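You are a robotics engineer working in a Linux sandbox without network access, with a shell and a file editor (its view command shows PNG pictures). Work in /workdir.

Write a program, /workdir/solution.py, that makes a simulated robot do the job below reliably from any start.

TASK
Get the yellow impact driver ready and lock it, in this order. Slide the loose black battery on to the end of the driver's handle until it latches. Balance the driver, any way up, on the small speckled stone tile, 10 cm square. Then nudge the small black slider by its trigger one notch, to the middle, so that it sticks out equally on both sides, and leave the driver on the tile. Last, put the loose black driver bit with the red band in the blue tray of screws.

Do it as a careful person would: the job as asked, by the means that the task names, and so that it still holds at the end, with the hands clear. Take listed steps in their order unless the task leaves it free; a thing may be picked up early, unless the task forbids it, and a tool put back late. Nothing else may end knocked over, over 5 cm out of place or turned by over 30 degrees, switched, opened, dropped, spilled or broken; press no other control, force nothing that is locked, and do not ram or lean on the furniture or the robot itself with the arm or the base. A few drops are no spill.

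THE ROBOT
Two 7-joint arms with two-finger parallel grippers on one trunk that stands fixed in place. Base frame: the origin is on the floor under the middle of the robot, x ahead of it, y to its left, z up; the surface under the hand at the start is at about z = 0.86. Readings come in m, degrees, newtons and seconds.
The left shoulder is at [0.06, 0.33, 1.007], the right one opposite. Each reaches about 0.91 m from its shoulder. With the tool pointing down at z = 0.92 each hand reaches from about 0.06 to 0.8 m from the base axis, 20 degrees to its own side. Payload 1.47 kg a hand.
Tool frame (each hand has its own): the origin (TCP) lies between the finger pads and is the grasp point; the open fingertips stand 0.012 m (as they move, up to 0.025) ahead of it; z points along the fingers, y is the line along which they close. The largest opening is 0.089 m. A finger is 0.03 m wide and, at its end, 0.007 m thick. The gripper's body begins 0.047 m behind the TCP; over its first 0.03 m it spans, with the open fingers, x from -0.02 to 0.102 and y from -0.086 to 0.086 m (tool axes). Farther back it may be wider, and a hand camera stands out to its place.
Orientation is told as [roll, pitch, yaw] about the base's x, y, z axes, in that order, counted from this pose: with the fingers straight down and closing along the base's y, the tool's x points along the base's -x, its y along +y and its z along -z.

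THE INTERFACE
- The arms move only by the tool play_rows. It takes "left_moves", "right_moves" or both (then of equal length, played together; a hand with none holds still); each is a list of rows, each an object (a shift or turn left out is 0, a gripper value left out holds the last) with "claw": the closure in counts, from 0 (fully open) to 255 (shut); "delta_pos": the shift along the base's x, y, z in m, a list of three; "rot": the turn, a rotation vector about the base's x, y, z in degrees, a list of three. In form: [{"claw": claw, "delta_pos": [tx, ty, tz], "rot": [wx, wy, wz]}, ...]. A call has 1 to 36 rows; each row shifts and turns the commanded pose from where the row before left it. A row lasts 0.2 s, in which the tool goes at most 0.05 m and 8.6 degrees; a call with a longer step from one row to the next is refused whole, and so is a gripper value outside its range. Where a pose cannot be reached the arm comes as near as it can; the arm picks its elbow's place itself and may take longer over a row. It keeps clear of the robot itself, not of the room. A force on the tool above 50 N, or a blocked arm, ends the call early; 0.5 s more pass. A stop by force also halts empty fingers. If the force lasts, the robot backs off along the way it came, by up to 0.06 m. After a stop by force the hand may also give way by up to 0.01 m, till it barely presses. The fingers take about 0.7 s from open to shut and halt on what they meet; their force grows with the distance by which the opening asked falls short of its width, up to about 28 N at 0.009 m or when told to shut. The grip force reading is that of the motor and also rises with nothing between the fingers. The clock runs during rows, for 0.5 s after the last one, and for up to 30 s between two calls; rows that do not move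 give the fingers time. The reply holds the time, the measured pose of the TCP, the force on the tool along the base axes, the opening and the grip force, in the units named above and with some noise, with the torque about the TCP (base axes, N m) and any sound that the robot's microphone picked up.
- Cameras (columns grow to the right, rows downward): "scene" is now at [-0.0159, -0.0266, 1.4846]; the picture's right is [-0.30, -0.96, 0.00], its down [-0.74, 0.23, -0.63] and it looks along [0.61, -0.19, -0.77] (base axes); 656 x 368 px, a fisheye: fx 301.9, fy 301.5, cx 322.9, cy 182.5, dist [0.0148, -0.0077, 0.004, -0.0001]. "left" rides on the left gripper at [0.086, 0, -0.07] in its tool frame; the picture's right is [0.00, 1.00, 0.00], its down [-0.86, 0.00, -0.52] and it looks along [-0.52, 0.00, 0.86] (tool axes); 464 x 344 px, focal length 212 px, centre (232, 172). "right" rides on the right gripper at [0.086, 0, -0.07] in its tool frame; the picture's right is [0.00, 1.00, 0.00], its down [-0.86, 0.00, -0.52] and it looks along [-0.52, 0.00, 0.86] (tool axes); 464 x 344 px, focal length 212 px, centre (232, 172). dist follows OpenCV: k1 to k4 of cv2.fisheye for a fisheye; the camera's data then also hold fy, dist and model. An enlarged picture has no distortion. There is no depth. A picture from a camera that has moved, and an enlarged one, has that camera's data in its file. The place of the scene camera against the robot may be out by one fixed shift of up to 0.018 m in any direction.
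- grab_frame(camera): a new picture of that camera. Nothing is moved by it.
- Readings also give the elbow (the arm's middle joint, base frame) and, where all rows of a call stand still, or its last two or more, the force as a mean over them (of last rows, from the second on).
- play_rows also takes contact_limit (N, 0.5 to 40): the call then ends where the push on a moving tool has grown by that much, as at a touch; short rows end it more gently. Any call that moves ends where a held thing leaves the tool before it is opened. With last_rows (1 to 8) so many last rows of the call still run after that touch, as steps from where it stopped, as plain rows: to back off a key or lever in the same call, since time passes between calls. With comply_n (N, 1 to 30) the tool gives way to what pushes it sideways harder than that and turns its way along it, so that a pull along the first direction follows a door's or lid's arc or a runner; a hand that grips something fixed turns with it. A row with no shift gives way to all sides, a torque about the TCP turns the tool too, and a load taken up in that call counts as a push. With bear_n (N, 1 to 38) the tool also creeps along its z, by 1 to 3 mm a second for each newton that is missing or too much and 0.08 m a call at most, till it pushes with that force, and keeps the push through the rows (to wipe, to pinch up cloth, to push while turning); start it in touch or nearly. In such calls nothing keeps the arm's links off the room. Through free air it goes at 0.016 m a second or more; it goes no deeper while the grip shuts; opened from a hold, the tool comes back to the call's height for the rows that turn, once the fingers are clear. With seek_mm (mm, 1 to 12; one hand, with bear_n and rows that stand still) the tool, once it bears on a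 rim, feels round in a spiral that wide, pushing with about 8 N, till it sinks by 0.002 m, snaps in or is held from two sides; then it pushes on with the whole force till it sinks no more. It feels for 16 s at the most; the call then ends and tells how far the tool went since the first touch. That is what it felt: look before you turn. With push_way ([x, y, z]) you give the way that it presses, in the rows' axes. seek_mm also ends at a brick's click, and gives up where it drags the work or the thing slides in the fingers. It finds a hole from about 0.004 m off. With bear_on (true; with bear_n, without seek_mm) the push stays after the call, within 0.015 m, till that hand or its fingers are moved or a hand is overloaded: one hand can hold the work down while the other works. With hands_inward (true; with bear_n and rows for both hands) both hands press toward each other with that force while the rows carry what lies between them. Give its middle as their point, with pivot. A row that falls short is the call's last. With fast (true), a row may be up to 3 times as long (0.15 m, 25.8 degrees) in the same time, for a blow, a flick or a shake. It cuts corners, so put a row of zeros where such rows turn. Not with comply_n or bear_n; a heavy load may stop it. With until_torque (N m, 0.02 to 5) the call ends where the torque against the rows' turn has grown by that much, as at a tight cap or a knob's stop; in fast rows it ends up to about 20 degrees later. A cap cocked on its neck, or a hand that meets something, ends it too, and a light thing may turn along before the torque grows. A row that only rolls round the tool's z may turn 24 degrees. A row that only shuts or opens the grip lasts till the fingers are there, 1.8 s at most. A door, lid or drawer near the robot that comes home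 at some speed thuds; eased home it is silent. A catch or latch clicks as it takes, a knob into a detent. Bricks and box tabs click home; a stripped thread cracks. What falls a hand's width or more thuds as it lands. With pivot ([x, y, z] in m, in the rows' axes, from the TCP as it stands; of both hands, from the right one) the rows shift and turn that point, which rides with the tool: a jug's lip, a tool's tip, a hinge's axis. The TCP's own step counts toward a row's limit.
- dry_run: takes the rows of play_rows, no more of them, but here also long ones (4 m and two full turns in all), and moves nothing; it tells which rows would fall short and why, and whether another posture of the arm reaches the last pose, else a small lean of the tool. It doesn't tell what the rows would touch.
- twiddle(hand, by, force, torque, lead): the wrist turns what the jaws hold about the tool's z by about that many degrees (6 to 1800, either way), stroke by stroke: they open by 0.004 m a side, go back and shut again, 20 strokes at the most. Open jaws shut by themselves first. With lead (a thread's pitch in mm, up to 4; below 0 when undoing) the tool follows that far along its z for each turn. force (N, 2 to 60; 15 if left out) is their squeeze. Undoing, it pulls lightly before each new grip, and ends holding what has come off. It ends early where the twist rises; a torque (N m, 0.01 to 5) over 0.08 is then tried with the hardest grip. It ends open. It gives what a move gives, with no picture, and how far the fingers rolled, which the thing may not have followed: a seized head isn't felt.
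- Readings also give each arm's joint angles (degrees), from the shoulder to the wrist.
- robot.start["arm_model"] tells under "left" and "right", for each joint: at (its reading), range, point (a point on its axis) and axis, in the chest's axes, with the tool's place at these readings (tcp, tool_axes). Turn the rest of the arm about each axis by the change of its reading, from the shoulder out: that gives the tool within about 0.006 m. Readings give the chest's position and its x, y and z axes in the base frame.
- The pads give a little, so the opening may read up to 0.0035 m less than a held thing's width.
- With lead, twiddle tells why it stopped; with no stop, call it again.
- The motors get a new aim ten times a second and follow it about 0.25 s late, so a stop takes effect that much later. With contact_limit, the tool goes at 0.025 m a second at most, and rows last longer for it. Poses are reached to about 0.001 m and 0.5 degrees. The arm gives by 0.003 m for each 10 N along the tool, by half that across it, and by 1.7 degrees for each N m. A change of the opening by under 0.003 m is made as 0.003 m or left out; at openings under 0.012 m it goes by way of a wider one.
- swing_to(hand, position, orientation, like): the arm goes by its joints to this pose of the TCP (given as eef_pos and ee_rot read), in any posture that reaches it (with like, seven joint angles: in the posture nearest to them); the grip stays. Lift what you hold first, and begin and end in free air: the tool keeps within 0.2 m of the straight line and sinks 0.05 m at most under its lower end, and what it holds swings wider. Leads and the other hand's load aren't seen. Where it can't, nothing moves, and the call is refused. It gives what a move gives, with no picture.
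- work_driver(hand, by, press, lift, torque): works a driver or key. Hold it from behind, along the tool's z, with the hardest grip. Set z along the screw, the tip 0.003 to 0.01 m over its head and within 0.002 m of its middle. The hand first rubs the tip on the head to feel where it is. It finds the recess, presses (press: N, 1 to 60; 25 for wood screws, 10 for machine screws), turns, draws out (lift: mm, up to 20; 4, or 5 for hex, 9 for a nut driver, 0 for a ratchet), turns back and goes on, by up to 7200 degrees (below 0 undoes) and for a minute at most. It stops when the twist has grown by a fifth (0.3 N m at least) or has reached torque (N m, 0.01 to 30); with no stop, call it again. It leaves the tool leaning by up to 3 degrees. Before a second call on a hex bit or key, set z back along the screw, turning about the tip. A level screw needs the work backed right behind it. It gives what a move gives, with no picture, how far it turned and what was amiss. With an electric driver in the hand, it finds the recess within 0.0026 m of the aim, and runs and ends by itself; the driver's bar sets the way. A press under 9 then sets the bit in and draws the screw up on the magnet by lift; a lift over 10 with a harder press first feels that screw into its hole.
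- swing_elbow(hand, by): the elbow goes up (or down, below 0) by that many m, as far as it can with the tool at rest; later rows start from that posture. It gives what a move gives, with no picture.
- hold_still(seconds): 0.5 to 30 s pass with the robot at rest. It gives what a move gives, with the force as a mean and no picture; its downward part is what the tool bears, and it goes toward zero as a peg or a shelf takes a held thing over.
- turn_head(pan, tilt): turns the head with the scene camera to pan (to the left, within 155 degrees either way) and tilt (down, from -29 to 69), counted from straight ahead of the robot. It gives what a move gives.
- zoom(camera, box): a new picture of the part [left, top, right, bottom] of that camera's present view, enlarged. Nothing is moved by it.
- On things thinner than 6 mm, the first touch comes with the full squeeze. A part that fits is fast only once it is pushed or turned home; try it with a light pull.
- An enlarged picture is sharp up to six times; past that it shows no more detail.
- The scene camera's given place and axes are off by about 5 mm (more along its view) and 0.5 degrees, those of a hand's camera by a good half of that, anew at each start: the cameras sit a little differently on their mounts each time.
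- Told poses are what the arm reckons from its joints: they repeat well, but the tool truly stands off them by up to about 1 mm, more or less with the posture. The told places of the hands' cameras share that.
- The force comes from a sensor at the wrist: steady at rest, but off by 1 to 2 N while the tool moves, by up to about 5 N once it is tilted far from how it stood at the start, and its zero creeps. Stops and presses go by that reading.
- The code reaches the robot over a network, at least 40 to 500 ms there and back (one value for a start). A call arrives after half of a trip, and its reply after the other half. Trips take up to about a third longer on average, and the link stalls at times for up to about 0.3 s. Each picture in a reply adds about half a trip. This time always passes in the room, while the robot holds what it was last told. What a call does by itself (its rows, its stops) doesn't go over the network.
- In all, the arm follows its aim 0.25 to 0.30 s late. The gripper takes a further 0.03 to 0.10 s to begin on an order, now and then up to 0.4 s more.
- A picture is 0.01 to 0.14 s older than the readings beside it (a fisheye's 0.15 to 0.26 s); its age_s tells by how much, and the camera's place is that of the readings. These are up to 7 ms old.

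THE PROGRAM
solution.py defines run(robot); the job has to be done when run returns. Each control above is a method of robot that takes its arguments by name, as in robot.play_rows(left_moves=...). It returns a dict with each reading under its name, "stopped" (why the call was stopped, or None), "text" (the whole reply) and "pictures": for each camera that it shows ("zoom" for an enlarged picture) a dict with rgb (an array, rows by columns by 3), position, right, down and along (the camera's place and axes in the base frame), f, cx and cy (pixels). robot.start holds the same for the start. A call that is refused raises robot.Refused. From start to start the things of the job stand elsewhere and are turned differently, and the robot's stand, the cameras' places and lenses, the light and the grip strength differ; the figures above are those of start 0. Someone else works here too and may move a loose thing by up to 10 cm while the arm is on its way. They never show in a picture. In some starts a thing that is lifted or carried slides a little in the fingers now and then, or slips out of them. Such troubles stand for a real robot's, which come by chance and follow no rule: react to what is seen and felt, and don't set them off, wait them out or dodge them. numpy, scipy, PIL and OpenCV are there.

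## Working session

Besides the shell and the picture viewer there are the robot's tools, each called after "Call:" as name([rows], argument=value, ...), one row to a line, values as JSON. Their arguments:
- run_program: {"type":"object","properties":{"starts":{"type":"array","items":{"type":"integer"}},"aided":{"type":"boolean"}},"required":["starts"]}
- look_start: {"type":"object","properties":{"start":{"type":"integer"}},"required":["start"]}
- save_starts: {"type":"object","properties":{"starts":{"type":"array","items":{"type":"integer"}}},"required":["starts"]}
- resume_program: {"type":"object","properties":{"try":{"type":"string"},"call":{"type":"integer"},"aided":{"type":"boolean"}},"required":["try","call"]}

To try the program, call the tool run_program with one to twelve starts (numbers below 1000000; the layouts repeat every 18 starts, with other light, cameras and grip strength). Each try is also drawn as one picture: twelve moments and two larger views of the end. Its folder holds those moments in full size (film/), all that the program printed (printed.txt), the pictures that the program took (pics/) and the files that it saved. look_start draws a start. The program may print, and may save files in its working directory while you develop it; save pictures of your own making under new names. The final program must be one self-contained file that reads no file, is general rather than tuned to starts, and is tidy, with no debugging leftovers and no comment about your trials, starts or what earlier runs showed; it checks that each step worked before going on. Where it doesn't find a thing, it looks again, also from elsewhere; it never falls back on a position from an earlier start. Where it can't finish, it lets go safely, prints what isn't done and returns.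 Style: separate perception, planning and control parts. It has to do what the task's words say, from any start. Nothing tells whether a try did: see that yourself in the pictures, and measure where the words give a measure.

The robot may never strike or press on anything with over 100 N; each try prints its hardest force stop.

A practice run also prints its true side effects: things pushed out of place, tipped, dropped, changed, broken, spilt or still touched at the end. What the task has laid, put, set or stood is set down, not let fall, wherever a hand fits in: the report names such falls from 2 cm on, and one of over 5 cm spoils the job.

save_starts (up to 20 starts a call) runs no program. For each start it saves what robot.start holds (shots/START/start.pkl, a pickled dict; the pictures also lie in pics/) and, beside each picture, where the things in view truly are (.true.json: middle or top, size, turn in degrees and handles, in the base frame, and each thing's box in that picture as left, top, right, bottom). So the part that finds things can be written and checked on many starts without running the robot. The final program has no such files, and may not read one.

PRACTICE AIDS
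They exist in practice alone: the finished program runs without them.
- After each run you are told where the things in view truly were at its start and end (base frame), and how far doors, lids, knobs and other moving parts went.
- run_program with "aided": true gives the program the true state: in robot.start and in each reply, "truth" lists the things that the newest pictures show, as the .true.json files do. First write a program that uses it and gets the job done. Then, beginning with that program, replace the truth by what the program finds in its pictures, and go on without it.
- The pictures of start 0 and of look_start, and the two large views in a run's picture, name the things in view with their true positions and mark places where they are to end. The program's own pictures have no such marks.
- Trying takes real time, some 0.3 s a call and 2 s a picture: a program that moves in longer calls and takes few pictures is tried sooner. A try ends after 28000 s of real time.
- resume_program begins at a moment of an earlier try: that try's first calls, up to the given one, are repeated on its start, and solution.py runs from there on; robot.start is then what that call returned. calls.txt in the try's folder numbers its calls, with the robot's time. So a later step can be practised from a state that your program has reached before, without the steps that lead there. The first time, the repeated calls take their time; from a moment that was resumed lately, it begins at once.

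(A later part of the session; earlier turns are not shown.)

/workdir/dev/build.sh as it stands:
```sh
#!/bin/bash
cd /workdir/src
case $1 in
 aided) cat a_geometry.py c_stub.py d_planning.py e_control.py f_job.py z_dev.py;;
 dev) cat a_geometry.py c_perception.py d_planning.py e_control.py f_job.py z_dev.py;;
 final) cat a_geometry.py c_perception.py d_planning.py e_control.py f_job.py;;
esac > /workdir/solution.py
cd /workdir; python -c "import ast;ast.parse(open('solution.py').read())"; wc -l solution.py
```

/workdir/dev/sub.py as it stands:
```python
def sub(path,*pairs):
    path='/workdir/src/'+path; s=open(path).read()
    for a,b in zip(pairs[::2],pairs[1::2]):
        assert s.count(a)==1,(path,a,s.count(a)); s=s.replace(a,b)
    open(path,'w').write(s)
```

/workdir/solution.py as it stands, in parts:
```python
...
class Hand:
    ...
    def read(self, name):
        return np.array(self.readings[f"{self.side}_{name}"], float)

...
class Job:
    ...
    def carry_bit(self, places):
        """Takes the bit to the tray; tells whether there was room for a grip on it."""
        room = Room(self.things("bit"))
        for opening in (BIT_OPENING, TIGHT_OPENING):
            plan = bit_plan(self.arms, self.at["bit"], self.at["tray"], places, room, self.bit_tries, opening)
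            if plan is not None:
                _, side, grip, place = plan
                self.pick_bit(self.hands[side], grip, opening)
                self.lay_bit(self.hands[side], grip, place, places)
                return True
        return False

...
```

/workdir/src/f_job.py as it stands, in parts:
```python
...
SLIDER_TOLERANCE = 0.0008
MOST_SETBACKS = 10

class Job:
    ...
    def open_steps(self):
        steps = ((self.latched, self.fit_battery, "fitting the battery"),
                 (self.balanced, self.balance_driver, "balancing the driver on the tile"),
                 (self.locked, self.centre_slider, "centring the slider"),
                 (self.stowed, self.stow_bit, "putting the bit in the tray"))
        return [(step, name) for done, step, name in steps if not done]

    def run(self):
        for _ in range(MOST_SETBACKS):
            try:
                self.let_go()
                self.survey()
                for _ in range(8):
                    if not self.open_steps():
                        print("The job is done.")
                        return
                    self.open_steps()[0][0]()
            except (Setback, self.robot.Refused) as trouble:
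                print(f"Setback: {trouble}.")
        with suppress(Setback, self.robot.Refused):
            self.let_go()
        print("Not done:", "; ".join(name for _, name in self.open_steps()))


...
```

```bash
cd /workdir; for s in 3 5; do echo "---- $s"; grep -n "^==\|tray\|!!\|TOUCH" runs/038_start$s/log.txt | grep -v "approach\|survey" | cut -c1-150; done
```

```text
---- 3
7:  see#3 find tray None -> [0.5751,-0.0055,0.86]/89.3 [0.58]
9:== pick_bit left 0.0240
19:  29.9 l p p[0.5134,0.1456,0.8854] F[-0.3,0.2,0.8] M[-0.01,-0.03,0.01] w0.0237  stopped in row 8 (left hand): TOUCH; the comm
24:  see#6 look left tray  -> [0.5703,-0.0004,0.86]/89.6 [0.7]
26:  47.3 l p p[0.4833,0.0446,0.8853] F[-0.3,0.0,0.5] M[-0.03,-0.06,0.0] w0.0063  stopped in row 32 (left hand): TOUCH; the com
32:  59.7 l p p[0.4646,0.045,0.8848] F[-0.2,0.1,0.4] M[-0.03,-0.04,0.01] w0.0000  stopped in row 30 (left hand): TOUCH; the com
43:  see#9 find tray -> [0.5725,-0.0059,0.86]/-90.6 [0.56]
45:== let_go
50:  see#12 find tray -> [0.5735,-0.0054,0.86]/90.2 [0.56]
52:== stow_bit
53:== inspect_bit
63:  see#15 look left tray  -> [0.5701,-0.0042,0.86]/89.3 [0.78]
64:== sweep_bit
75: 120.6 l p p[0.5119,0.0455,0.8847] F[-0.5,0.1,0.5] M[0.01,-0.02,0.01] w0.0000  stopped in row 9 (left hand): TOUCH; the comm
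85:  see#20 find tray -> [0.5871,-0.0093,0.86]/84.3 [0.53]
87:== stow_bit
88:== pick_bit right 0.0240
98: 158.0 r p p[0.4692,0.0474,0.886] F[0.1,0.1,0.4] M[-0.03,0.06,0.0] w0.0237  stopped in row 8 (right hand): TOUCH; the com
102:== lay_bit right 
104:  see#23 look right tray  -> [0.5857,-0.0015,0.86]/84.2 [0.67]
107: 171.8 r p p[0.607,-0.0348,0.89] F[0.3,0.3,0.5] M[-0.05,0.04,0.0] w0.0072  stopped in row 15 (right hand): TOUCH; the co
119:  see#27 find tray -> [0.5865,-0.0091,0.86]/84.5 [0.53]
---- 5
7:  see#3 find tray None -> [0.5749,0.0511,0.86]/-90.3 [0.69]
9:== pick_bit left 0.0240
19:  23.7 l p p[0.2582,0.0881,0.8853] F[0.0,-0.2,1.0] M[0.03,0.0,0.0] w0.0241  stopped in row 8 (left hand): TOUCH; the comm
24:  see#6 look left tray  -> [0.5713,0.0498,0.86]/-90.3 [0.82]
26:  40.9 l p p[0.4849,0.0956,0.885] F[0.0,0.3,0.8] M[-0.04,0.02,0.01] w0.0063  stopped in row 31 (left hand): TOUCH; the com
32:  52.5 l p p[0.466,0.0955,0.8843] F[-0.2,0.2,0.8] M[-0.02,-0.01,0.01] w0.0000  stopped in row 30 (left hand): TOUCH; the com
44:  see#9 find tray -> [0.5733,0.0502,0.86]/-90.3 [0.69]
46:== let_go
51:  see#13 find tray -> [0.5736,0.0511,0.86]/-90.3 [0.7]
53:== stow_bit
54:== inspect_bit
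63:  see#17 look left tray  -> [0.5723,0.0481,0.86]/-89.2 [0.77]
64:== sweep_bit
75: 100.5 l p p[0.5055,0.0939,0.8845] F[0.0,0.0,1.1] M[0.01,0.02,0.01] w0.0000  stopped in row 9 (left hand): TOUCH; the comm
85:  see#22 find tray -> [0.5843,0.0478,0.86]/-94.4 [0.67]
87:== stow_bit
88:== pick_bit right 0.0240
99: 136.9 r p p[0.463,0.0949,0.8854] F[-0.1,0.1,0.7] M[-0.02,-0.01,0.01] w0.0241  stopped in row 9 (right hand): TOUCH; the com
103:== lay_bit right 
105:  see#25 look right tray  -> [0.5805,0.0485,0.86]/-93.7 [0.79]
108: 149.4 r p p[0.5967,0.0176,0.8895] F[-0.3,0.1,0.7] M[-0.05,-0.02,0.0] w0.0070  stopped in row 16 (right hand): TOUCH; the co
121:  see#29 find tray -> [0.5827,0.0482,0.86]/-94.4 [0.64]
```

```bash
cd /workdir; bash dev/build.sh dev; sed -i 's/for opening in (BIT_OPENING, TIGHT_OPENING):/for opening in (TIGHT_OPENING,):/' solution.py; cat >> solution.py <<'EOF'

def run(robot):
    J=Job(robot)
    J.open_steps=lambda:[] if J.stowed else [(J.stow_bit,'bit')]
    J.run()
EOF
```

```text
1705 solution.py
```

Call:
run_program(starts=[3,7], aided=true)

```text
start 3: the program ran to its end; ended at 64 s after 43 calls; force stops 0; side effects: none; picture: runs/039_start3/film.png
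truly, at the start (base frame, m): yellow impact driver middle [0.39, -0.15, 0.948], turned 180.0 degrees; black countertop sample middle [0.31, 0.079, 0.87], turned 4.0 degrees; yellow impact driver direction slider middle [0.419, -0.146, 0.918], slid to 0.004 (shut -0.004, open 0.004); driver bit middle [0.514, 0.146, 0.864], turned 19.0 degrees; screw tray middle [0.57, 0.0, 0.877], turned -90.0 degrees; yellow impact driver trigger middle [0.398, -0.15, 0.938], slid to -0.0 (shut 0.0, open 0.008); yellow impact driver battery middle [0.315, -0.08, 0.883], turned 180.0 degrees; cabinet screw middle [0.541, 0.049, 0.868], turned -88.0 degrees; cabinet screw middle [0.562, 0.047, 0.868], turned -94.0 degrees; cabinet screw middle [0.542, -0.021, 0.868], turned -85.0 degrees; cabinet screw middle [0.582, 0.047, 0.868], turned -96.0 degrees; cabinet screw middle [0.56, -0.021, 0.868], turned -88.0 degrees; microfiber cloth middle [0.551, 0.28, 0.866], its own corners [[0.601, 0.381, 0.863], [0.598, 0.38, 0.869], [0.595, 0.181, 0.869], [0.599, 0.181, 0.863]], 52% lying open; caulking gun trigger middle [0.375, -0.354, 0.878], turned to -0.0 degrees (shut 0.0, open 20.0); tack cloth middle [0.318, 0.346, 0.863], its own corners [[0.39, 0.436, 0.864], [0.234, 0.419, 0.863], [0.248, 0.262, 0.863], [0.404, 0.279, 0.864]], 100% lying open; shipping label middle [0.688, -0.03, 0.88], turned -90.0 degrees
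truly, at the end (base frame, m): yellow impact driver middle [0.39, -0.15, 0.948], turned 180.0 degrees; black countertop sample middle [0.31, 0.079, 0.87], turned 4.0 degrees; yellow impact driver direction slider middle [0.419, -0.146, 0.918], slid to 0.004 (shut -0.004, open 0.004); driver bit middle [0.59, -0.03, 0.867], turned 90.0 degrees; screw tray middle [0.57, 0.0, 0.877], turned -90.0 degrees; yellow impact driver trigger middle [0.398, -0.15, 0.938], slid to -0.0 (shut 0.0, open 0.008); caulking gun trigger middle [0.375, -0.354, 0.878], turned to -0.0 degrees (shut 0.0, open 20.0); yellow impact driver battery middle [0.315, -0.08, 0.883], turned 180.0 degrees; tack cloth middle [0.318, 0.346, 0.863], its own corners [[0.39, 0.436, 0.864], [0.234, 0.419, 0.863], [0.248, 0.262, 0.863], [0.404, 0.279, 0.864]], 100% lying open; yellow impact driver battery gauge button middle [0.256, -0.062, 0.892], slid to -0.0 (shut 0.0, open 0.003); caulking gun middle [0.363, -0.413, 0.881], turned 10.0 degrees; yellow impact driver battery release catch middle [0.256, -0.08, 0.873], slid to -0.0 (shut 0.0, open 0.003); microfiber cloth middle [0.551, 0.28, 0.866], its own corners [[0.601, 0.381, 0.863], [0.598, 0.38, 0.869], [0.595, 0.181, 0.869], [0.599, 0.181, 0.863]], 52% lying open; cabinet screw middle [0.541, 0.048, 0.868], turned -88.0 degrees
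truly, parts that move: yellow impact driver direction slider slides from -4 (shut) to 4 (open) mm: 4 at the start, 4 to 4 on the way, 4 at the end; yellow impact driver trigger slides from 0 (shut) to 8 (open) mm: -0 at the start, -0 to -0 on the way, -0 at the end; caulking gun trigger turns from 0 (shut) to 20 (open) degrees: -0 at the start, -0 to -0 on the way, -0 at the end; yellow impact driver battery gauge button slides from 0 (shut) to 3 (open) mm: -0 at the start, -0 to -0 on the way, -0 at the end; yellow impact driver battery release catch slides from 0 (shut) to 3 (open) mm: -0 at the start, -0 to -0 on the way, -0 at the end
The bit lies in the tray.
The job is done.

start 7: the program ran to its end; ended at 56 s after 45 calls; force stops 0; side effects: none; picture: runs/039_start7/film.png
truly, at the start (base frame, m): yellow impact driver middle [0.39, -0.1, 0.948], turned 180.0 degrees; black countertop sample middle [0.395, 0.24, 0.87], turned -72.0 degrees; yellow impact driver direction slider middle [0.419, -0.096, 0.918], slid to 0.004 (shut -0.004, open 0.004); driver bit middle [0.259, 0.206, 0.864], turned 134.0 degrees; screw tray middle [0.57, 0.05, 0.877], turned -90.0 degrees; yellow impact driver trigger middle [0.398, -0.1, 0.938], slid to -0.0 (shut 0.0, open 0.008); yellow impact driver battery middle [0.315, -0.03, 0.883], turned -180.0 degrees; caulking gun trigger middle [0.375, -0.304, 0.878], turned to -0.0 degrees (shut 0.0, open 20.0); cabinet screw middle [0.541, 0.099, 0.868], turned -88.0 degrees; caulking gun middle [0.363, -0.362, 0.881], turned 10.0 degrees; cabinet screw middle [0.562, 0.097, 0.868], turned -94.0 degrees; cabinet screw middle [0.542, 0.029, 0.868], turned -85.0 degrees; cabinet screw middle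 [0.582, 0.097, 0.868], turned -96.0 degrees; cabinet screw middle [0.56, 0.03, 0.868], turned -88.0 degrees
truly, at the end (base frame, m): yellow impact driver middle [0.39, -0.1, 0.948], turned 180.0 degrees; black countertop sample middle [0.395, 0.24, 0.87], turned -72.0 degrees; yellow impact driver direction slider middle [0.419, -0.096, 0.918], slid to 0.004 (shut -0.004, open 0.004); driver bit middle [0.591, 0.022, 0.867], turned 89.0 degrees; screw tray middle [0.57, 0.05, 0.877], turned -90.0 degrees; yellow impact driver trigger middle [0.398, -0.1, 0.938], slid to -0.0 (shut 0.0, open 0.008); caulking gun trigger middle [0.375, -0.304, 0.878], turned to -0.0 degrees (shut 0.0, open 20.0); caulking gun middle [0.363, -0.362, 0.881], turned 10.0 degrees; yellow impact driver battery middle [0.315, -0.03, 0.883], turned -180.0 degrees; tack cloth middle [0.318, 0.397, 0.863], its own corners [[0.39, 0.486, 0.864], [0.233, 0.469, 0.863], [0.248, 0.312, 0.863], [0.404, 0.329, 0.864]], 100% lying open; yellow impact driver battery release catch middle [0.256, -0.03, 0.873], slid to -0.0 (shut 0.0, open 0.003); cabinet screw middle [0.541, 0.099, 0.868], turned -88.0 degrees; microfiber cloth middle [0.551, 0.33, 0.866], its own corners [[0.601, 0.431, 0.863], [0.598, 0.43, 0.869], [0.595, 0.231, 0.869], [0.599, 0.231, 0.863]], 52% lying open; cabinet screw middle [0.562, 0.097, 0.868], turned -94.0 degrees; cabinet screw middle [0.582, 0.097, 0.868], turned -96.0 degrees
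truly, parts that move: yellow impact driver direction slider slides from -4 (shut) to 4 (open) mm: 4 at the start, 4 to 4 on the way, 4 at the end; yellow impact driver trigger slides from 0 (shut) to 8 (open) mm: -0 at the start, -0 to -0 on the way, -0 at the end; caulking gun trigger turns from 0 (shut) to 20 (open) degrees: -0 at the start, -0 to -0 on the way, -0 at the end; yellow impact driver battery gauge button slides from 0 (shut) to 3 (open) mm: -0 at the start, -0 to -0 on the way, -0 at the end; yellow impact driver battery release catch slides from 0 (shut) to 3 (open) mm: -0 at the start, -0 to -0 on the way, -0 at the end
The bit lies in the tray.
The job is done.
```

```bash
cd /workdir; python - <<'EOF'
exec(open('/workdir/dev/sub.py').read())
sub('f_job.py','MOST_SETBACKS = 10','MOST_SETBACKS, MOST_STEPS = 10, 8','                for _ in range(8):\n                    if not self.open_steps():','                for _ in range(MOST_STEPS):\n                    if not self.open_steps():')
EOF
bash dev/build.sh final; python - <<'EOF'
import ast,re,collections
src=open('/workdir/solution.py').read(); t=ast.parse(src)
print('long',[(i+1,len(l)) for i,l in enumerate(src.split('\n')) if len(l)>120]); print('trailing ws',[i+1 for i,l in enumerate(src.split('\n')) if l!=l.rstrip()])
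loads=collections.Counter(n.id for n in ast.walk(t) if isinstance(n,ast.Name) and isinstance(n.ctx,ast.Load))
attrs=collections.Counter(n.attr for n in ast.walk(t) if isinstance(n,ast.Attribute) and isinstance(n.ctx,ast.Load))
for n in t.body:
    if isinstance(n,(ast.Import,ast.ImportFrom)):
        for a in n.names:
            if not loads[a.asname or a.name]: print('unused import',a.name)
    elif isinstance(n,ast.Assign):
        for x in ast.walk(n):
            if isinstance(x,ast.Name) and isinstance(x.ctx,ast.Store) and not loads[x.id]: print('unused',x.id)
    elif isinstance(n,(ast.FunctionDef,ast.ClassDef)):
        if not loads[n.name]: print('unused def',n.name)
        if isinstance(n,ast.ClassDef):
            for m in n.body:
                if isinstance(m,ast.FunctionDef) and not m.name.startswith('__') and not attrs[m.name]: print('unused method',n.name,m.name)
for n in ast.walk(t):
    if isinstance(n,ast.Attribute) and isinstance(n.ctx,ast.Store) and not attrs[n.attr]: print('unused attr',n.attr)
    if isinstance(n,ast.FunctionDef):
        used={x.id for x in ast.walk(n) if isinstance(x,ast.Name) and isinstance(x.ctx,ast.Load)}
        for a in n.args.args:
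            if a.arg not in used and a.arg!='self': print('unused arg',n.name,a.arg)
        for x in ast.walk(n):
            if isinstance(x,ast.Name) and isinstance(x.ctx,ast.Store) and x.id not in used and x.id!='_': print('unused local',n.name,x.id)
print(re.findall(r'.*(?:open\(|pickle|truth|debug|trial |TODO|start \d).*',src))
EOF
grep -n "^\s*#" solution.py | grep -v "=====\|-----"; grep -n -B3 "^# =====.*" solution.py | sed -n 1,60p | cut -c1-100
```

```text
1651 solution.py
long []
trailing ws []
unused def run
[]
16:# Geometry and shapes
95:# A thing is a list of convex parts, each of one colour. Its frame lies at its underside, with x toward its front.
96:# Its sign is the colour, height and radius of a patch that shows over its middle.
126:# The driver stands on its head. Its frame lies under the middle of the seated battery, with x toward the nose.
193:# The outline of an open finger as its hand's camera sees it, in the tool's frame, with y counted from its pad.
228:# Perception
231:# Things are found by painting their shapes into a picture and counting the pixels that have the painted colour.
324:            # OpenCV also fills the pixels that an outline merely crosses, so the outline is drawn in a little.
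378:# The ways in which a pose may vary, as steps in its own frame: a shift and a rotation vector.
384:# Seen from the battery, a centred slider's end lies this far on the way from the handle's edge to the head's.
476:    # Ratios of the channels tell yellow from the table's wood in glare and in shade.
551:        # The blur at its edges costs a thin thing much of its match.
571:        # With its battery on top, the driver is seen against dark ground, which costs it much of its match.
621:# Planning
624:# Hand poses in the frames of the things.
642:# Where both hands can work on a driver whose nose points at the robot: least and greatest x and y, and the most skew.
761:        # The hand turns on the legs that go across, and keeps its bearing on those that go up or down.
977:# Control
1137:# The job
1485:            # The arm moves in jerks of about a millimetre; rolling the wrist swings the fingertip in more finely.
1548:        # Fingertips that have come down on the bit itself drag it along by a light press.
1589:        # Fingers that part while they touch the floor would drag the tray.
12-from scipy.optimize import minimize
13-from scipy.spatial.transform import Rotation
14-
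15:# ===============================================================================================
16-# Geometry and shapes
17:# ===============================================================================================
--
224-    return Pose(readings[f"{side}_eef_pos"], turned @ TOOL_AT_ZERO)
225-
226-
227:# ==============================================================================================
228-# Perception
229:# ==============================================================================================
--
617-        return lambda points: view.sample(view.shares["blue"], seen(points)[None])[0]
618-
619-
620:# ==============================================================================================
621-# Planning
622:# ==============================================================================================
--
973-    return best[1]
974-
975-
976:# ==============================================================================================
977-# Control
978:# ==============================================================================================
--
1133-            self.set_opening(opening)
1134-
1135-
1136:# =============================================================================================
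1137-# The job
1138:# =============================================================================================
```

Call:
run_program(starts=[90,91,92,93,94,95,96,97,98,99,100,101])

```text
start 90: the program ran to its end; ended at 315 s after 228 calls; force stops 0; side effects: none; picture: runs/040_start90/film.png
truly, at the start (base frame, m): yellow impact driver middle [0.44, -0.15, 0.948], turned 180.0 degrees; black countertop sample middle [0.356, 0.093, 0.87], turned 111.0 degrees; yellow impact driver direction slider middle [0.469, -0.146, 0.918], slid to 0.004 (shut -0.004, open 0.004); driver bit middle [0.388, 0.194, 0.864], turned 13.0 degrees; screw tray middle [0.62, 0.0, 0.877], turned -90.0 degrees; yellow impact driver trigger middle [0.448, -0.15, 0.938], slid to -0.0 (shut 0.0, open 0.008); yellow impact driver battery middle [0.365, -0.08, 0.883], turned 180.0 degrees; caulking gun trigger middle [0.425, -0.354, 0.878], turned to -0.0 degrees (shut 0.0, open 20.0); caulking gun middle [0.413, -0.413, 0.881], turned 10.0 degrees; tack cloth middle [0.368, 0.346, 0.863], its own corners [[0.44, 0.435, 0.864], [0.284, 0.418, 0.863], [0.298, 0.262, 0.863], [0.454, 0.279, 0.864]], 100% lying open; cabinet screw middle [0.591, 0.048, 0.868], turned -88.0 degrees; cabinet screw middle [0.612, 0.047, 0.868], turned -94.0 degrees; microfiber cloth middle [0.601, 0.28, 0.866], its own corners [[0.651, 0.381, 0.863], [0.648, 0.38, 0.869], [0.645, 0.181, 0.869], [0.649, 0.181, 0.863]], 52% lying open; cabinet screw middle [0.592, -0.021, 0.868], turned -85.0 degrees; cabinet screw middle [0.632, 0.047, 0.868], turned -96.0 degrees
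truly, at the end (base frame, m): yellow impact driver middle [0.375, 0.085, 0.968], turned -30.0 degrees; black countertop sample middle [0.356, 0.093, 0.87], turned 111.0 degrees; yellow impact driver direction slider middle [0.35, 0.099, 0.938], slid to 0.0005 (shut -0.004, open 0.004); driver bit middle [0.649, 0.025, 0.867], turned 92.0 degrees; screw tray middle [0.62, 0.0, 0.877], turned -90.0 degrees; yellow impact driver battery middle [0.349, 0.1, 1.079], turned -30.0 degrees; yellow impact driver trigger middle [0.369, 0.089, 0.958], slid to -0.0 (shut 0.0, open 0.008); caulking gun trigger middle [0.425, -0.354, 0.878], turned to -0.0 degrees (shut 0.0, open 20.0); tack cloth middle [0.368, 0.346, 0.863], its own corners [[0.44, 0.435, 0.864], [0.284, 0.418, 0.863], [0.298, 0.262, 0.863], [0.454, 0.279, 0.864]], 100% lying open; caulking gun middle [0.413, -0.413, 0.881], turned 10.0 degrees
truly, parts that move: yellow impact driver direction slider slides from -4 (shut) to 4 (open) mm: 4 at the start, 0.5 to 4 on the way, 0.5 at the end; yellow impact driver trigger slides from 0 (shut) to 8 (open) mm: -0 at the start, -0 to -0 on the way, -0 at the end; caulking gun trigger turns from 0 (shut) to 20 (open) degrees: -0 at the start, -0 to -0 on the way, -0 at the end; yellow impact driver battery gauge button slides from 0 (shut) to 3 (open) mm: -0 at the start, -0 to -0 on the way, -0 at the end; yellow impact driver battery release catch slides from 0 (shut) to 3 (open) mm: -0 at the start, -0 to -0 on the way, -0 at the end
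The battery is latched.
The driver stands on the tile.
The slider is 0.3 mm from the middle.
The bit lies in the tray.
The job is done.

start 91: the program ran to its end; ended at 399 s after 285 calls; force stops 0; side effects: none; picture: runs/040_start91/film.png
truly, at the start (base frame, m): yellow impact driver middle [0.39, -0.1, 0.948], turned 180.0 degrees; black countertop sample middle [0.377, 0.169, 0.87], turned -3.0 degrees; yellow impact driver direction slider middle [0.419, -0.096, 0.918], slid to 0.004 (shut -0.004, open 0.004); driver bit middle [0.242, 0.109, 0.864], turned -124.0 degrees; screw tray middle [0.564, 0.068, 0.877], turned -84.0 degrees; yellow impact driver trigger middle [0.398, -0.1, 0.938], slid to -0.0 (shut 0.0, open 0.008); yellow impact driver battery middle [0.315, -0.03, 0.883], turned 180.0 degrees; caulking gun trigger middle [0.375, -0.304, 0.878], turned to -0.0 degrees (shut 0.0, open 20.0); cabinet screw middle [0.53, 0.113, 0.868], turned -81.0 degrees; cabinet screw middle [0.55, 0.114, 0.868], turned -88.0 degrees; cabinet screw middle [0.571, 0.116, 0.868], turned -90.0 degrees; cabinet screw middle [0.539, 0.044, 0.868], turned -79.0 degrees; caulking gun middle [0.363, -0.363, 0.881], turned 10.0 degrees; cabinet screw middle [0.556, 0.046, 0.868], turned -82.0 degrees; tack cloth middle [0.318, 0.396, 0.863], its own corners [[0.39, 0.486, 0.864], [0.234, 0.469, 0.863], [0.248, 0.312, 0.863], [0.404, 0.329, 0.864]], 100% lying open; microfiber cloth middle [0.551, 0.33, 0.866], its own corners [[0.601, 0.431, 0.863], [0.598, 0.43, 0.869], [0.595, 0.231, 0.869], [0.599, 0.231, 0.863]], 52% lying open
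truly, at the end (base frame, m): yellow impact driver middle [0.394, 0.159, 0.968], turned -30.0 degrees; black countertop sample middle [0.377, 0.169, 0.87], turned -3.0 degrees; yellow impact driver direction slider middle [0.369, 0.173, 0.938], slid to 0.0002 (shut -0.004, open 0.004); driver bit middle [0.543, 0.04, 0.874], turned -85.0 degrees; screw tray middle [0.564, 0.068, 0.877], turned -84.0 degrees; yellow impact driver battery middle [0.368, 0.174, 1.079], turned -30.0 degrees; yellow impact driver trigger middle [0.387, 0.163, 0.958], slid to -0.0 (shut 0.0, open 0.008); caulking gun trigger middle [0.375, -0.304, 0.878], turned to -0.0 degrees (shut 0.0, open 20.0); caulking gun middle [0.363, -0.363, 0.881], turned 10.0 degrees; tack cloth middle [0.318, 0.396, 0.863], its own corners [[0.39, 0.486, 0.864], [0.234, 0.469, 0.863], [0.248, 0.312, 0.863], [0.404, 0.329, 0.864]], 100% lying open; cabinet screw middle [0.53, 0.113, 0.868], turned -81.0 degrees; cabinet screw middle [0.55, 0.114, 0.868], turned -88.0 degrees; microfiber cloth middle [0.551, 0.33, 0.866], its own corners [[0.601, 0.431, 0.863], [0.598, 0.43, 0.869], [0.595, 0.231, 0.869], [0.599, 0.231, 0.863]], 52% lying open; cabinet screw middle [0.571, 0.116, 0.868], turned -90.0 degrees; cabinet screw middle [0.539, 0.044, 0.868], turned -79.0 degrees
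truly, parts that move: yellow impact driver direction slider slides from -4 (shut) to 4 (open) mm: 4 at the start, 0.2 to 4 on the way, 0.2 at the end; yellow impact driver trigger slides from 0 (shut) to 8 (open) mm: -0 at the start, -0 to -0 on the way, -0 at the end; caulking gun trigger turns from 0 (shut) to 20 (open) degrees: -0 at the start, -0 to -0 on the way, -0 at the end; yellow impact driver battery gauge button slides from 0 (shut) to 3 (open) mm: -0 at the start, -0 to -0 on the way, -0 at the end; yellow impact driver battery release catch slides from 0 (shut) to 3 (open) mm: -0 at the start, -0 to -0 on the way, -0 at the end
The battery is latched.
The driver stands on the tile.
The slider is 0.1 mm from the middle.
Setback: the right hand was stopped in row 12 (right hand): the held thing left the tool; the commanded pose is now the measured one.
Setback: the right hand did not get its grip.
The bit lies in the tray.
The job is done.

start 92: the program ran to its end; ended at 271 s after 226 calls; force stops 0; side effects: none; picture: runs/040_start92/film.png
truly, at the start (base frame, m): yellow impact driver middle [0.39, -0.05, 0.948], turned 180.0 degrees; black countertop sample middle [0.279, 0.141, 0.87], turned -96.0 degrees; yellow impact driver direction slider middle [0.419, -0.046, 0.918], slid to 0.004 (shut -0.004, open 0.004); driver bit middle [0.28, 0.303, 0.864], turned -27.0 degrees; screw tray middle [0.529, 0.117, 0.877], turned 67.0 degrees; yellow impact driver trigger middle [0.398, -0.05, 0.938], slid to -0.0 (shut 0.0, open 0.008); cabinet screw middle [0.546, 0.132, 0.868], turned 69.0 degrees; cabinet screw middle [0.5, 0.078, 0.868], turned 61.0 degrees; microfiber cloth middle [0.552, 0.38, 0.866], its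 own corners [[0.601, 0.481, 0.863], [0.598, 0.48, 0.869], [0.595, 0.281, 0.869], [0.599, 0.281, 0.863]], 52% lying open; tack cloth middle [0.318, 0.446, 0.863], its own corners [[0.39, 0.536, 0.864], [0.234, 0.519, 0.863], [0.248, 0.362, 0.863], [0.405, 0.379, 0.864]], 100% lying open; cabinet screw middle [0.563, 0.126, 0.868], turned 72.0 degrees; cabinet screw middle [0.519, 0.07, 0.868], turned 63.0 degrees; yellow impact driver battery gauge button middle [0.256, 0.038, 0.892], slid to -0.0 (shut 0.0, open 0.003); yellow impact driver battery middle [0.315, 0.02, 0.883], turned 180.0 degrees; cabinet screw middle [0.582, 0.116, 0.868], turned 64.0 degrees; cabinet screw middle [0.537, 0.061, 0.868], turned 70.0 degrees
truly, at the end (base frame, m): yellow impact driver middle [0.299, 0.13, 0.968], turned -30.0 degrees; black countertop sample middle [0.279, 0.141, 0.87], turned -96.0 degrees; yellow impact driver direction slider middle [0.274, 0.145, 0.938], slid to 0.0002 (shut -0.004, open 0.004); driver bit middle [0.532, 0.147, 0.867], turned -113.0 degrees; screw tray middle [0.529, 0.117, 0.877], turned 67.0 degrees; yellow impact driver battery middle [0.273, 0.145, 1.079], turned -30.0 degrees; yellow impact driver battery gauge button middle [0.316, 0.1, 1.088], slid to -0.0 (shut 0.0, open 0.003); yellow impact driver trigger middle [0.293, 0.134, 0.958], slid to -0.0 (shut 0.0, open 0.008); caulking gun trigger middle [0.375, -0.254, 0.878], turned to -0.0 degrees (shut 0.0, open 20.0); caulking gun middle [0.363, -0.313, 0.881], turned 10.0 degrees; cabinet screw middle [0.5, 0.078, 0.868], turned 61.0 degrees; cabinet screw middle [0.548, 0.131, 0.868], turned 67.0 degrees; cabinet screw middle [0.519, 0.07, 0.868], turned 63.0 degrees; tack cloth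 middle [0.318, 0.446, 0.863], its own corners [[0.39, 0.536, 0.864], [0.234, 0.519, 0.863], [0.248, 0.362, 0.863], [0.405, 0.379, 0.864]], 100% lying open; cabinet screw middle [0.563, 0.126, 0.868], turned 72.0 degrees; cabinet screw middle [0.537, 0.061, 0.868], turned 70.0 degrees
truly, parts that move: yellow impact driver direction slider slides from -4 (shut) to 4 (open) mm: 4 at the start, 0.2 to 4 on the way, 0.2 at the end; yellow impact driver trigger slides from 0 (shut) to 8 (open) mm: -0 at the start, -0 to -0 on the way, -0 at the end; yellow impact driver battery gauge button slides from 0 (shut) to 3 (open) mm: -0 at the start, -0 to -0 on the way, -0 at the end; caulking gun trigger turns from 0 (shut) to 20 (open) degrees: -0 at the start, -0 to -0 on the way, -0 at the end; yellow impact driver battery release catch slides from 0 (shut) to 3 (open) mm: -0 at the start, -0 to -0 on the way, -0 at the end
The battery is latched.
The driver stands on the tile.
The slider is 0.1 mm from the middle.
The bit lies in the tray.
The job is done.

start 93: the program ran to its end; ended at 311 s after 237 calls; force stops 0; side effects: none; picture: runs/040_start93/film.png
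truly, at the start (base frame, m): yellow impact driver middle [0.39, -0.15, 0.948], turned 180.0 degrees; black countertop sample middle [0.31, 0.079, 0.87], turned 4.0 degrees; yellow impact driver direction slider middle [0.419, -0.146, 0.918], slid to 0.004 (shut -0.004, open 0.004); driver bit middle [0.514, 0.147, 0.864], turned 19.0 degrees; screw tray middle [0.57, 0.0, 0.877], turned -90.0 degrees; yellow impact driver trigger middle [0.398, -0.15, 0.938], slid to -0.0 (shut 0.0, open 0.008); yellow impact driver battery middle [0.315, -0.08, 0.883], turned -180.0 degrees; yellow impact driver battery gauge button middle [0.256, -0.062, 0.892], slid to -0.0 (shut 0.0, open 0.003); yellow impact driver battery release catch middle [0.256, -0.08, 0.873], slid to -0.0 (shut 0.0, open 0.003); cabinet screw middle [0.541, 0.049, 0.868], turned -88.0 degrees; caulking gun trigger middle [0.375, -0.354, 0.878], turned to -0.0 degrees (shut 0.0, open 20.0); cabinet screw middle [0.562, 0.047, 0.868], turned -94.0 degrees; cabinet screw middle [0.542, -0.021, 0.868], turned -85.0 degrees; cabinet screw middle [0.582, 0.047, 0.868], turned -96.0 degrees; cabinet screw middle [0.56, -0.02, 0.868], turned -88.0 degrees; caulking gun middle [0.363, -0.412, 0.881], turned 10.0 degrees
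truly, at the end (base frame, m): yellow impact driver middle [0.329, 0.071, 0.968], turned -29.0 degrees; black countertop sample middle [0.31, 0.079, 0.87], turned 4.0 degrees; yellow impact driver direction slider middle [0.303, 0.085, 0.938], slid to -0.0 (shut -0.004, open 0.004); driver bit middle [0.593, 0.004, 0.867], turned -90.0 degrees; screw tray middle [0.57, 0.0, 0.877], turned -90.0 degrees; yellow impact driver battery middle [0.302, 0.085, 1.079], turned -30.0 degrees; yellow impact driver trigger middle [0.322, 0.075, 0.958], slid to -0.0 (shut 0.0, open 0.008); caulking gun trigger middle [0.375, -0.354, 0.878], turned to -0.0 degrees (shut 0.0, open 20.0); tack cloth middle [0.318, 0.347, 0.863], its own corners [[0.39, 0.436, 0.864], [0.233, 0.419, 0.863], [0.248, 0.262, 0.863], [0.404, 0.279, 0.864]], 100% lying open; caulking gun middle [0.363, -0.412, 0.881], turned 10.0 degrees; microfiber cloth middle [0.551, 0.28, 0.866], its own corners [[0.601, 0.381, 0.863], [0.598, 0.38, 0.869], [0.595, 0.181, 0.869], [0.599, 0.181, 0.863]], 52% lying open; cabinet screw middle [0.541, 0.049, 0.868], turned -88.0 degrees
truly, parts that move: yellow impact driver direction slider slides from -4 (shut) to 4 (open) mm: 4 at the start, -0 to 4 on the way, -0 at the end; yellow impact driver trigger slides from 0 (shut) to 8 (open) mm: -0 at the start, -0 to -0 on the way, -0 at the end; yellow impact driver battery gauge button slides from 0 (shut) to 3 (open) mm: -0 at the start, -0 to -0 on the way, -0 at the end; yellow impact driver battery release catch slides from 0 (shut) to 3 (open) mm: -0 at the start, -0 to -0 on the way, -0 at the end; caulking gun trigger turns from 0 (shut) to 20 (open) degrees: -0 at the start, -0 to -0 on the way, -0 at the end
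The battery is latched.
The driver stands on the tile.
The slider is 0.2 mm from the middle.
The bit lies in the tray.
The job is done.

start 94: the program ran to its end; ended at 326 s after 241 calls; force stops 0; side effects: none; picture: runs/040_start94/film.png
truly, at the start (base frame, m): yellow impact driver middle [0.39, -0.1, 0.948], turned 180.0 degrees; black countertop sample middle [0.348, 0.163, 0.87], turned -106.0 degrees; yellow impact driver direction slider middle [0.419, -0.096, 0.918], slid to 0.004 (shut -0.004, open 0.004); driver bit middle [0.316, 0.066, 0.864], turned -165.0 degrees; screw tray middle [0.53, 0.043, 0.877], turned 95.0 degrees; yellow impact driver trigger middle [0.398, -0.1, 0.938], slid to -0.0 (shut 0.0, open 0.008); yellow impact driver battery middle [0.315, -0.03, 0.883], turned -180.0 degrees; yellow impact driver battery gauge button middle [0.256, -0.012, 0.892], slid to -0.0 (shut 0.0, open 0.003); cabinet screw middle [0.538, 0.064, 0.868], turned 97.0 degrees; cabinet screw middle [0.522, -0.005, 0.868], turned 89.0 degrees; cabinet screw middle [0.556, 0.066, 0.868], turned 100.0 degrees; cabinet screw middle [0.542, -0.003, 0.868], turned 91.0 degrees; cabinet screw middle [0.577, 0.067, 0.868], turned 91.0 degrees; cabinet screw middle [0.563, -0.003, 0.868], turned 97.0 degrees; caulking gun trigger middle [0.375, -0.304, 0.878], turned to -0.0 degrees (shut 0.0, open 20.0); cabinet screw middle [0.583, -0.001, 0.868], turned 96.0 degrees
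truly, at the end (base frame, m): yellow impact driver middle [0.365, 0.151, 0.968], turned -45.0 degrees; black countertop sample middle [0.348, 0.163, 0.87], turned -106.0 degrees; yellow impact driver direction slider middle [0.345, 0.171, 0.938], slid to -0.0002 (shut -0.004, open 0.004); driver bit middle [0.506, 0.018, 0.867], turned -84.0 degrees; screw tray middle [0.53, 0.043, 0.877], turned 95.0 degrees; yellow impact driver battery middle [0.344, 0.172, 1.079], turned -45.0 degrees; yellow impact driver trigger middle [0.36, 0.156, 0.958], slid to -0.0 (shut 0.0, open 0.008); caulking gun trigger middle [0.375, -0.304, 0.878], turned to -0.0 degrees (shut 0.0, open 20.0); caulking gun middle [0.363, -0.362, 0.881], turned 10.0 degrees; tack cloth middle [0.318, 0.397, 0.863], its own corners [[0.39, 0.486, 0.864], [0.233, 0.469, 0.863], [0.248, 0.312, 0.863], [0.404, 0.329, 0.864]], 100% lying open; cabinet screw middle [0.538, 0.064, 0.868], turned 97.0 degrees; microfiber cloth middle [0.551, 0.33, 0.866], its own corners [[0.601, 0.431, 0.863], [0.598, 0.43, 0.869], [0.595, 0.231, 0.869], [0.599, 0.231, 0.863]], 52% lying open; cabinet screw middle [0.556, 0.066, 0.868], turned 100.0 degrees
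truly, parts that move: yellow impact driver direction slider slides from -4 (shut) to 4 (open) mm: 4 at the start, -0.2 to 4 on the way, -0.2 at the end; yellow impact driver trigger slides from 0 (shut) to 8 (open) mm: -0 at the start, -0 to -0 on the way, -0 at the end; yellow impact driver battery gauge button slides from 0 (shut) to 3 (open) mm: -0 at the start, -0 to -0 on the way, -0 at the end; caulking gun trigger turns from 0 (shut) to 20 (open) degrees: -0 at the start, -0 to -0 on the way, -0 at the end; yellow impact driver battery release catch slides from 0 (shut) to 3 (open) mm: -0 at the start, -0 to -0 on the way, -0 at the end
The battery is latched.
The driver stands on the tile.
The slider is 0.2 mm from the middle.
The bit lies in the tray.
The job is done.

start 95: the program ran to its end; ended at 250 s after 215 calls; force stops 0; side effects: none; picture: runs/040_start95/film.png
truly, at the start (base frame, m): yellow impact driver middle [0.39, -0.1, 0.948], turned 180.0 degrees; black countertop sample middle [0.398, 0.199, 0.87], turned 49.0 degrees; yellow impact driver direction slider middle [0.419, -0.096, 0.918], slid to 0.004 (shut -0.004, open 0.004); driver bit middle [0.26, 0.085, 0.864], turned 129.0 degrees; screw tray middle [0.57, 0.05, 0.877], turned -90.0 degrees; yellow impact driver trigger middle [0.398, -0.1, 0.938], slid to -0.0 (shut 0.0, open 0.008); caulking gun trigger middle [0.375, -0.304, 0.878], turned to -0.0 degrees (shut 0.0, open 20.0); yellow impact driver battery middle [0.315, -0.03, 0.883], turned 180.0 degrees; caulking gun middle [0.363, -0.363, 0.881], turned 10.0 degrees; yellow impact driver battery release catch middle [0.256, -0.03, 0.873], slid to -0.0 (shut 0.0, open 0.003)
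truly, at the end (base frame, m): yellow impact driver middle [0.418, 0.189, 0.968], turned -30.0 degrees; black countertop sample middle [0.398, 0.199, 0.87], turned 49.0 degrees; yellow impact driver direction slider middle [0.393, 0.203, 0.938], slid to 0.0 (shut -0.004, open 0.004); driver bit middle [0.585, 0.021, 0.867], turned 90.0 degrees; screw tray middle [0.57, 0.05, 0.877], turned -90.0 degrees; yellow impact driver battery middle [0.392, 0.204, 1.079], turned -30.0 degrees; yellow impact driver trigger middle [0.411, 0.193, 0.958], slid to -0.0 (shut 0.0, open 0.008); caulking gun trigger middle [0.375, -0.304, 0.878], turned to -0.0 degrees (shut 0.0, open 20.0); caulking gun middle [0.363, -0.363, 0.881], turned 10.0 degrees; tack cloth middle [0.318, 0.396, 0.863], its own corners [[0.39, 0.486, 0.864], [0.234, 0.469, 0.863], [0.248, 0.312, 0.863], [0.404, 0.329, 0.864]], 100% lying open; cabinet screw middle [0.541, 0.099, 0.868], turned -88.0 degrees; microfiber cloth middle [0.551, 0.33, 0.866], its own corners [[0.601, 0.431, 0.863], [0.598, 0.43, 0.869], [0.595, 0.231, 0.869], [0.599, 0.231, 0.863]], 52% lying open; cabinet screw middle [0.562, 0.097, 0.868], turned -94.0 degrees
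truly, parts that move: yellow impact driver direction slider slides from -4 (shut) to 4 (open) mm: 4 at the start, 0 to 4 on the way, 0 at the end; yellow impact driver trigger slides from 0 (shut) to 8 (open) mm: -0 at the start, -0 to -0 on the way, -0 at the end; caulking gun trigger turns from 0 (shut) to 20 (open) degrees: -0 at the start, -0 to -0 on the way, -0 at the end; yellow impact driver battery release catch slides from 0 (shut) to 3 (open) mm: -0 at the start, -0 to -0 on the way, -0 at the end; yellow impact driver battery gauge button slides from 0 (shut) to 3 (open) mm: -0 at the start, -0 to -0 on the way, -0 at the end
The battery is latched.
The driver stands on the tile.
The slider is 0.2 mm from the middle.
The bit lies in the tray.
The job is done.

start 96: the program ran to its end; ended at 432 s after 280 calls; force stops 0; side effects: none; picture: runs/040_start96/film.png
truly, at the start (base frame, m): yellow impact driver middle [0.39, -0.1, 0.948], turned 180.0 degrees; black countertop sample middle [0.422, 0.228, 0.87], turned 104.0 degrees; yellow impact driver direction slider middle [0.419, -0.096, 0.918], slid to 0.004 (shut -0.004, open 0.004); driver bit middle [0.39, 0.074, 0.864], turned 115.0 degrees; screw tray middle [0.57, 0.05, 0.877], turned -90.0 degrees; yellow impact driver trigger middle [0.398, -0.1, 0.938], slid to -0.0 (shut 0.0, open 0.008); yellow impact driver battery gauge button middle [0.256, -0.012, 0.892], slid to -0.0 (shut 0.0, open 0.003); yellow impact driver battery middle [0.315, -0.03, 0.883], turned -180.0 degrees; cabinet screw middle [0.541, 0.099, 0.868], turned -88.0 degrees; cabinet screw middle [0.562, 0.097, 0.868], turned -94.0 degrees; cabinet screw middle [0.542, 0.029, 0.868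], turned -85.0 degrees; cabinet screw middle [0.582, 0.097, 0.868], turned -96.0 degrees; cabinet screw middle [0.56, 0.03, 0.868], turned -88.0 degrees; caulking gun trigger middle [0.375, -0.304, 0.878], turned to -0.0 degrees (shut 0.0, open 20.0); microfiber cloth middle [0.551, 0.33, 0.866], its own corners [[0.601, 0.431, 0.863], [0.598, 0.43, 0.869], [0.595, 0.231, 0.869], [0.599, 0.231, 0.863]], 52% lying open; tack cloth middle [0.318, 0.397, 0.863], its own corners [[0.39, 0.486, 0.864], [0.233, 0.469, 0.863], [0.248, 0.312, 0.863], [0.404, 0.329, 0.864]], 100% lying open
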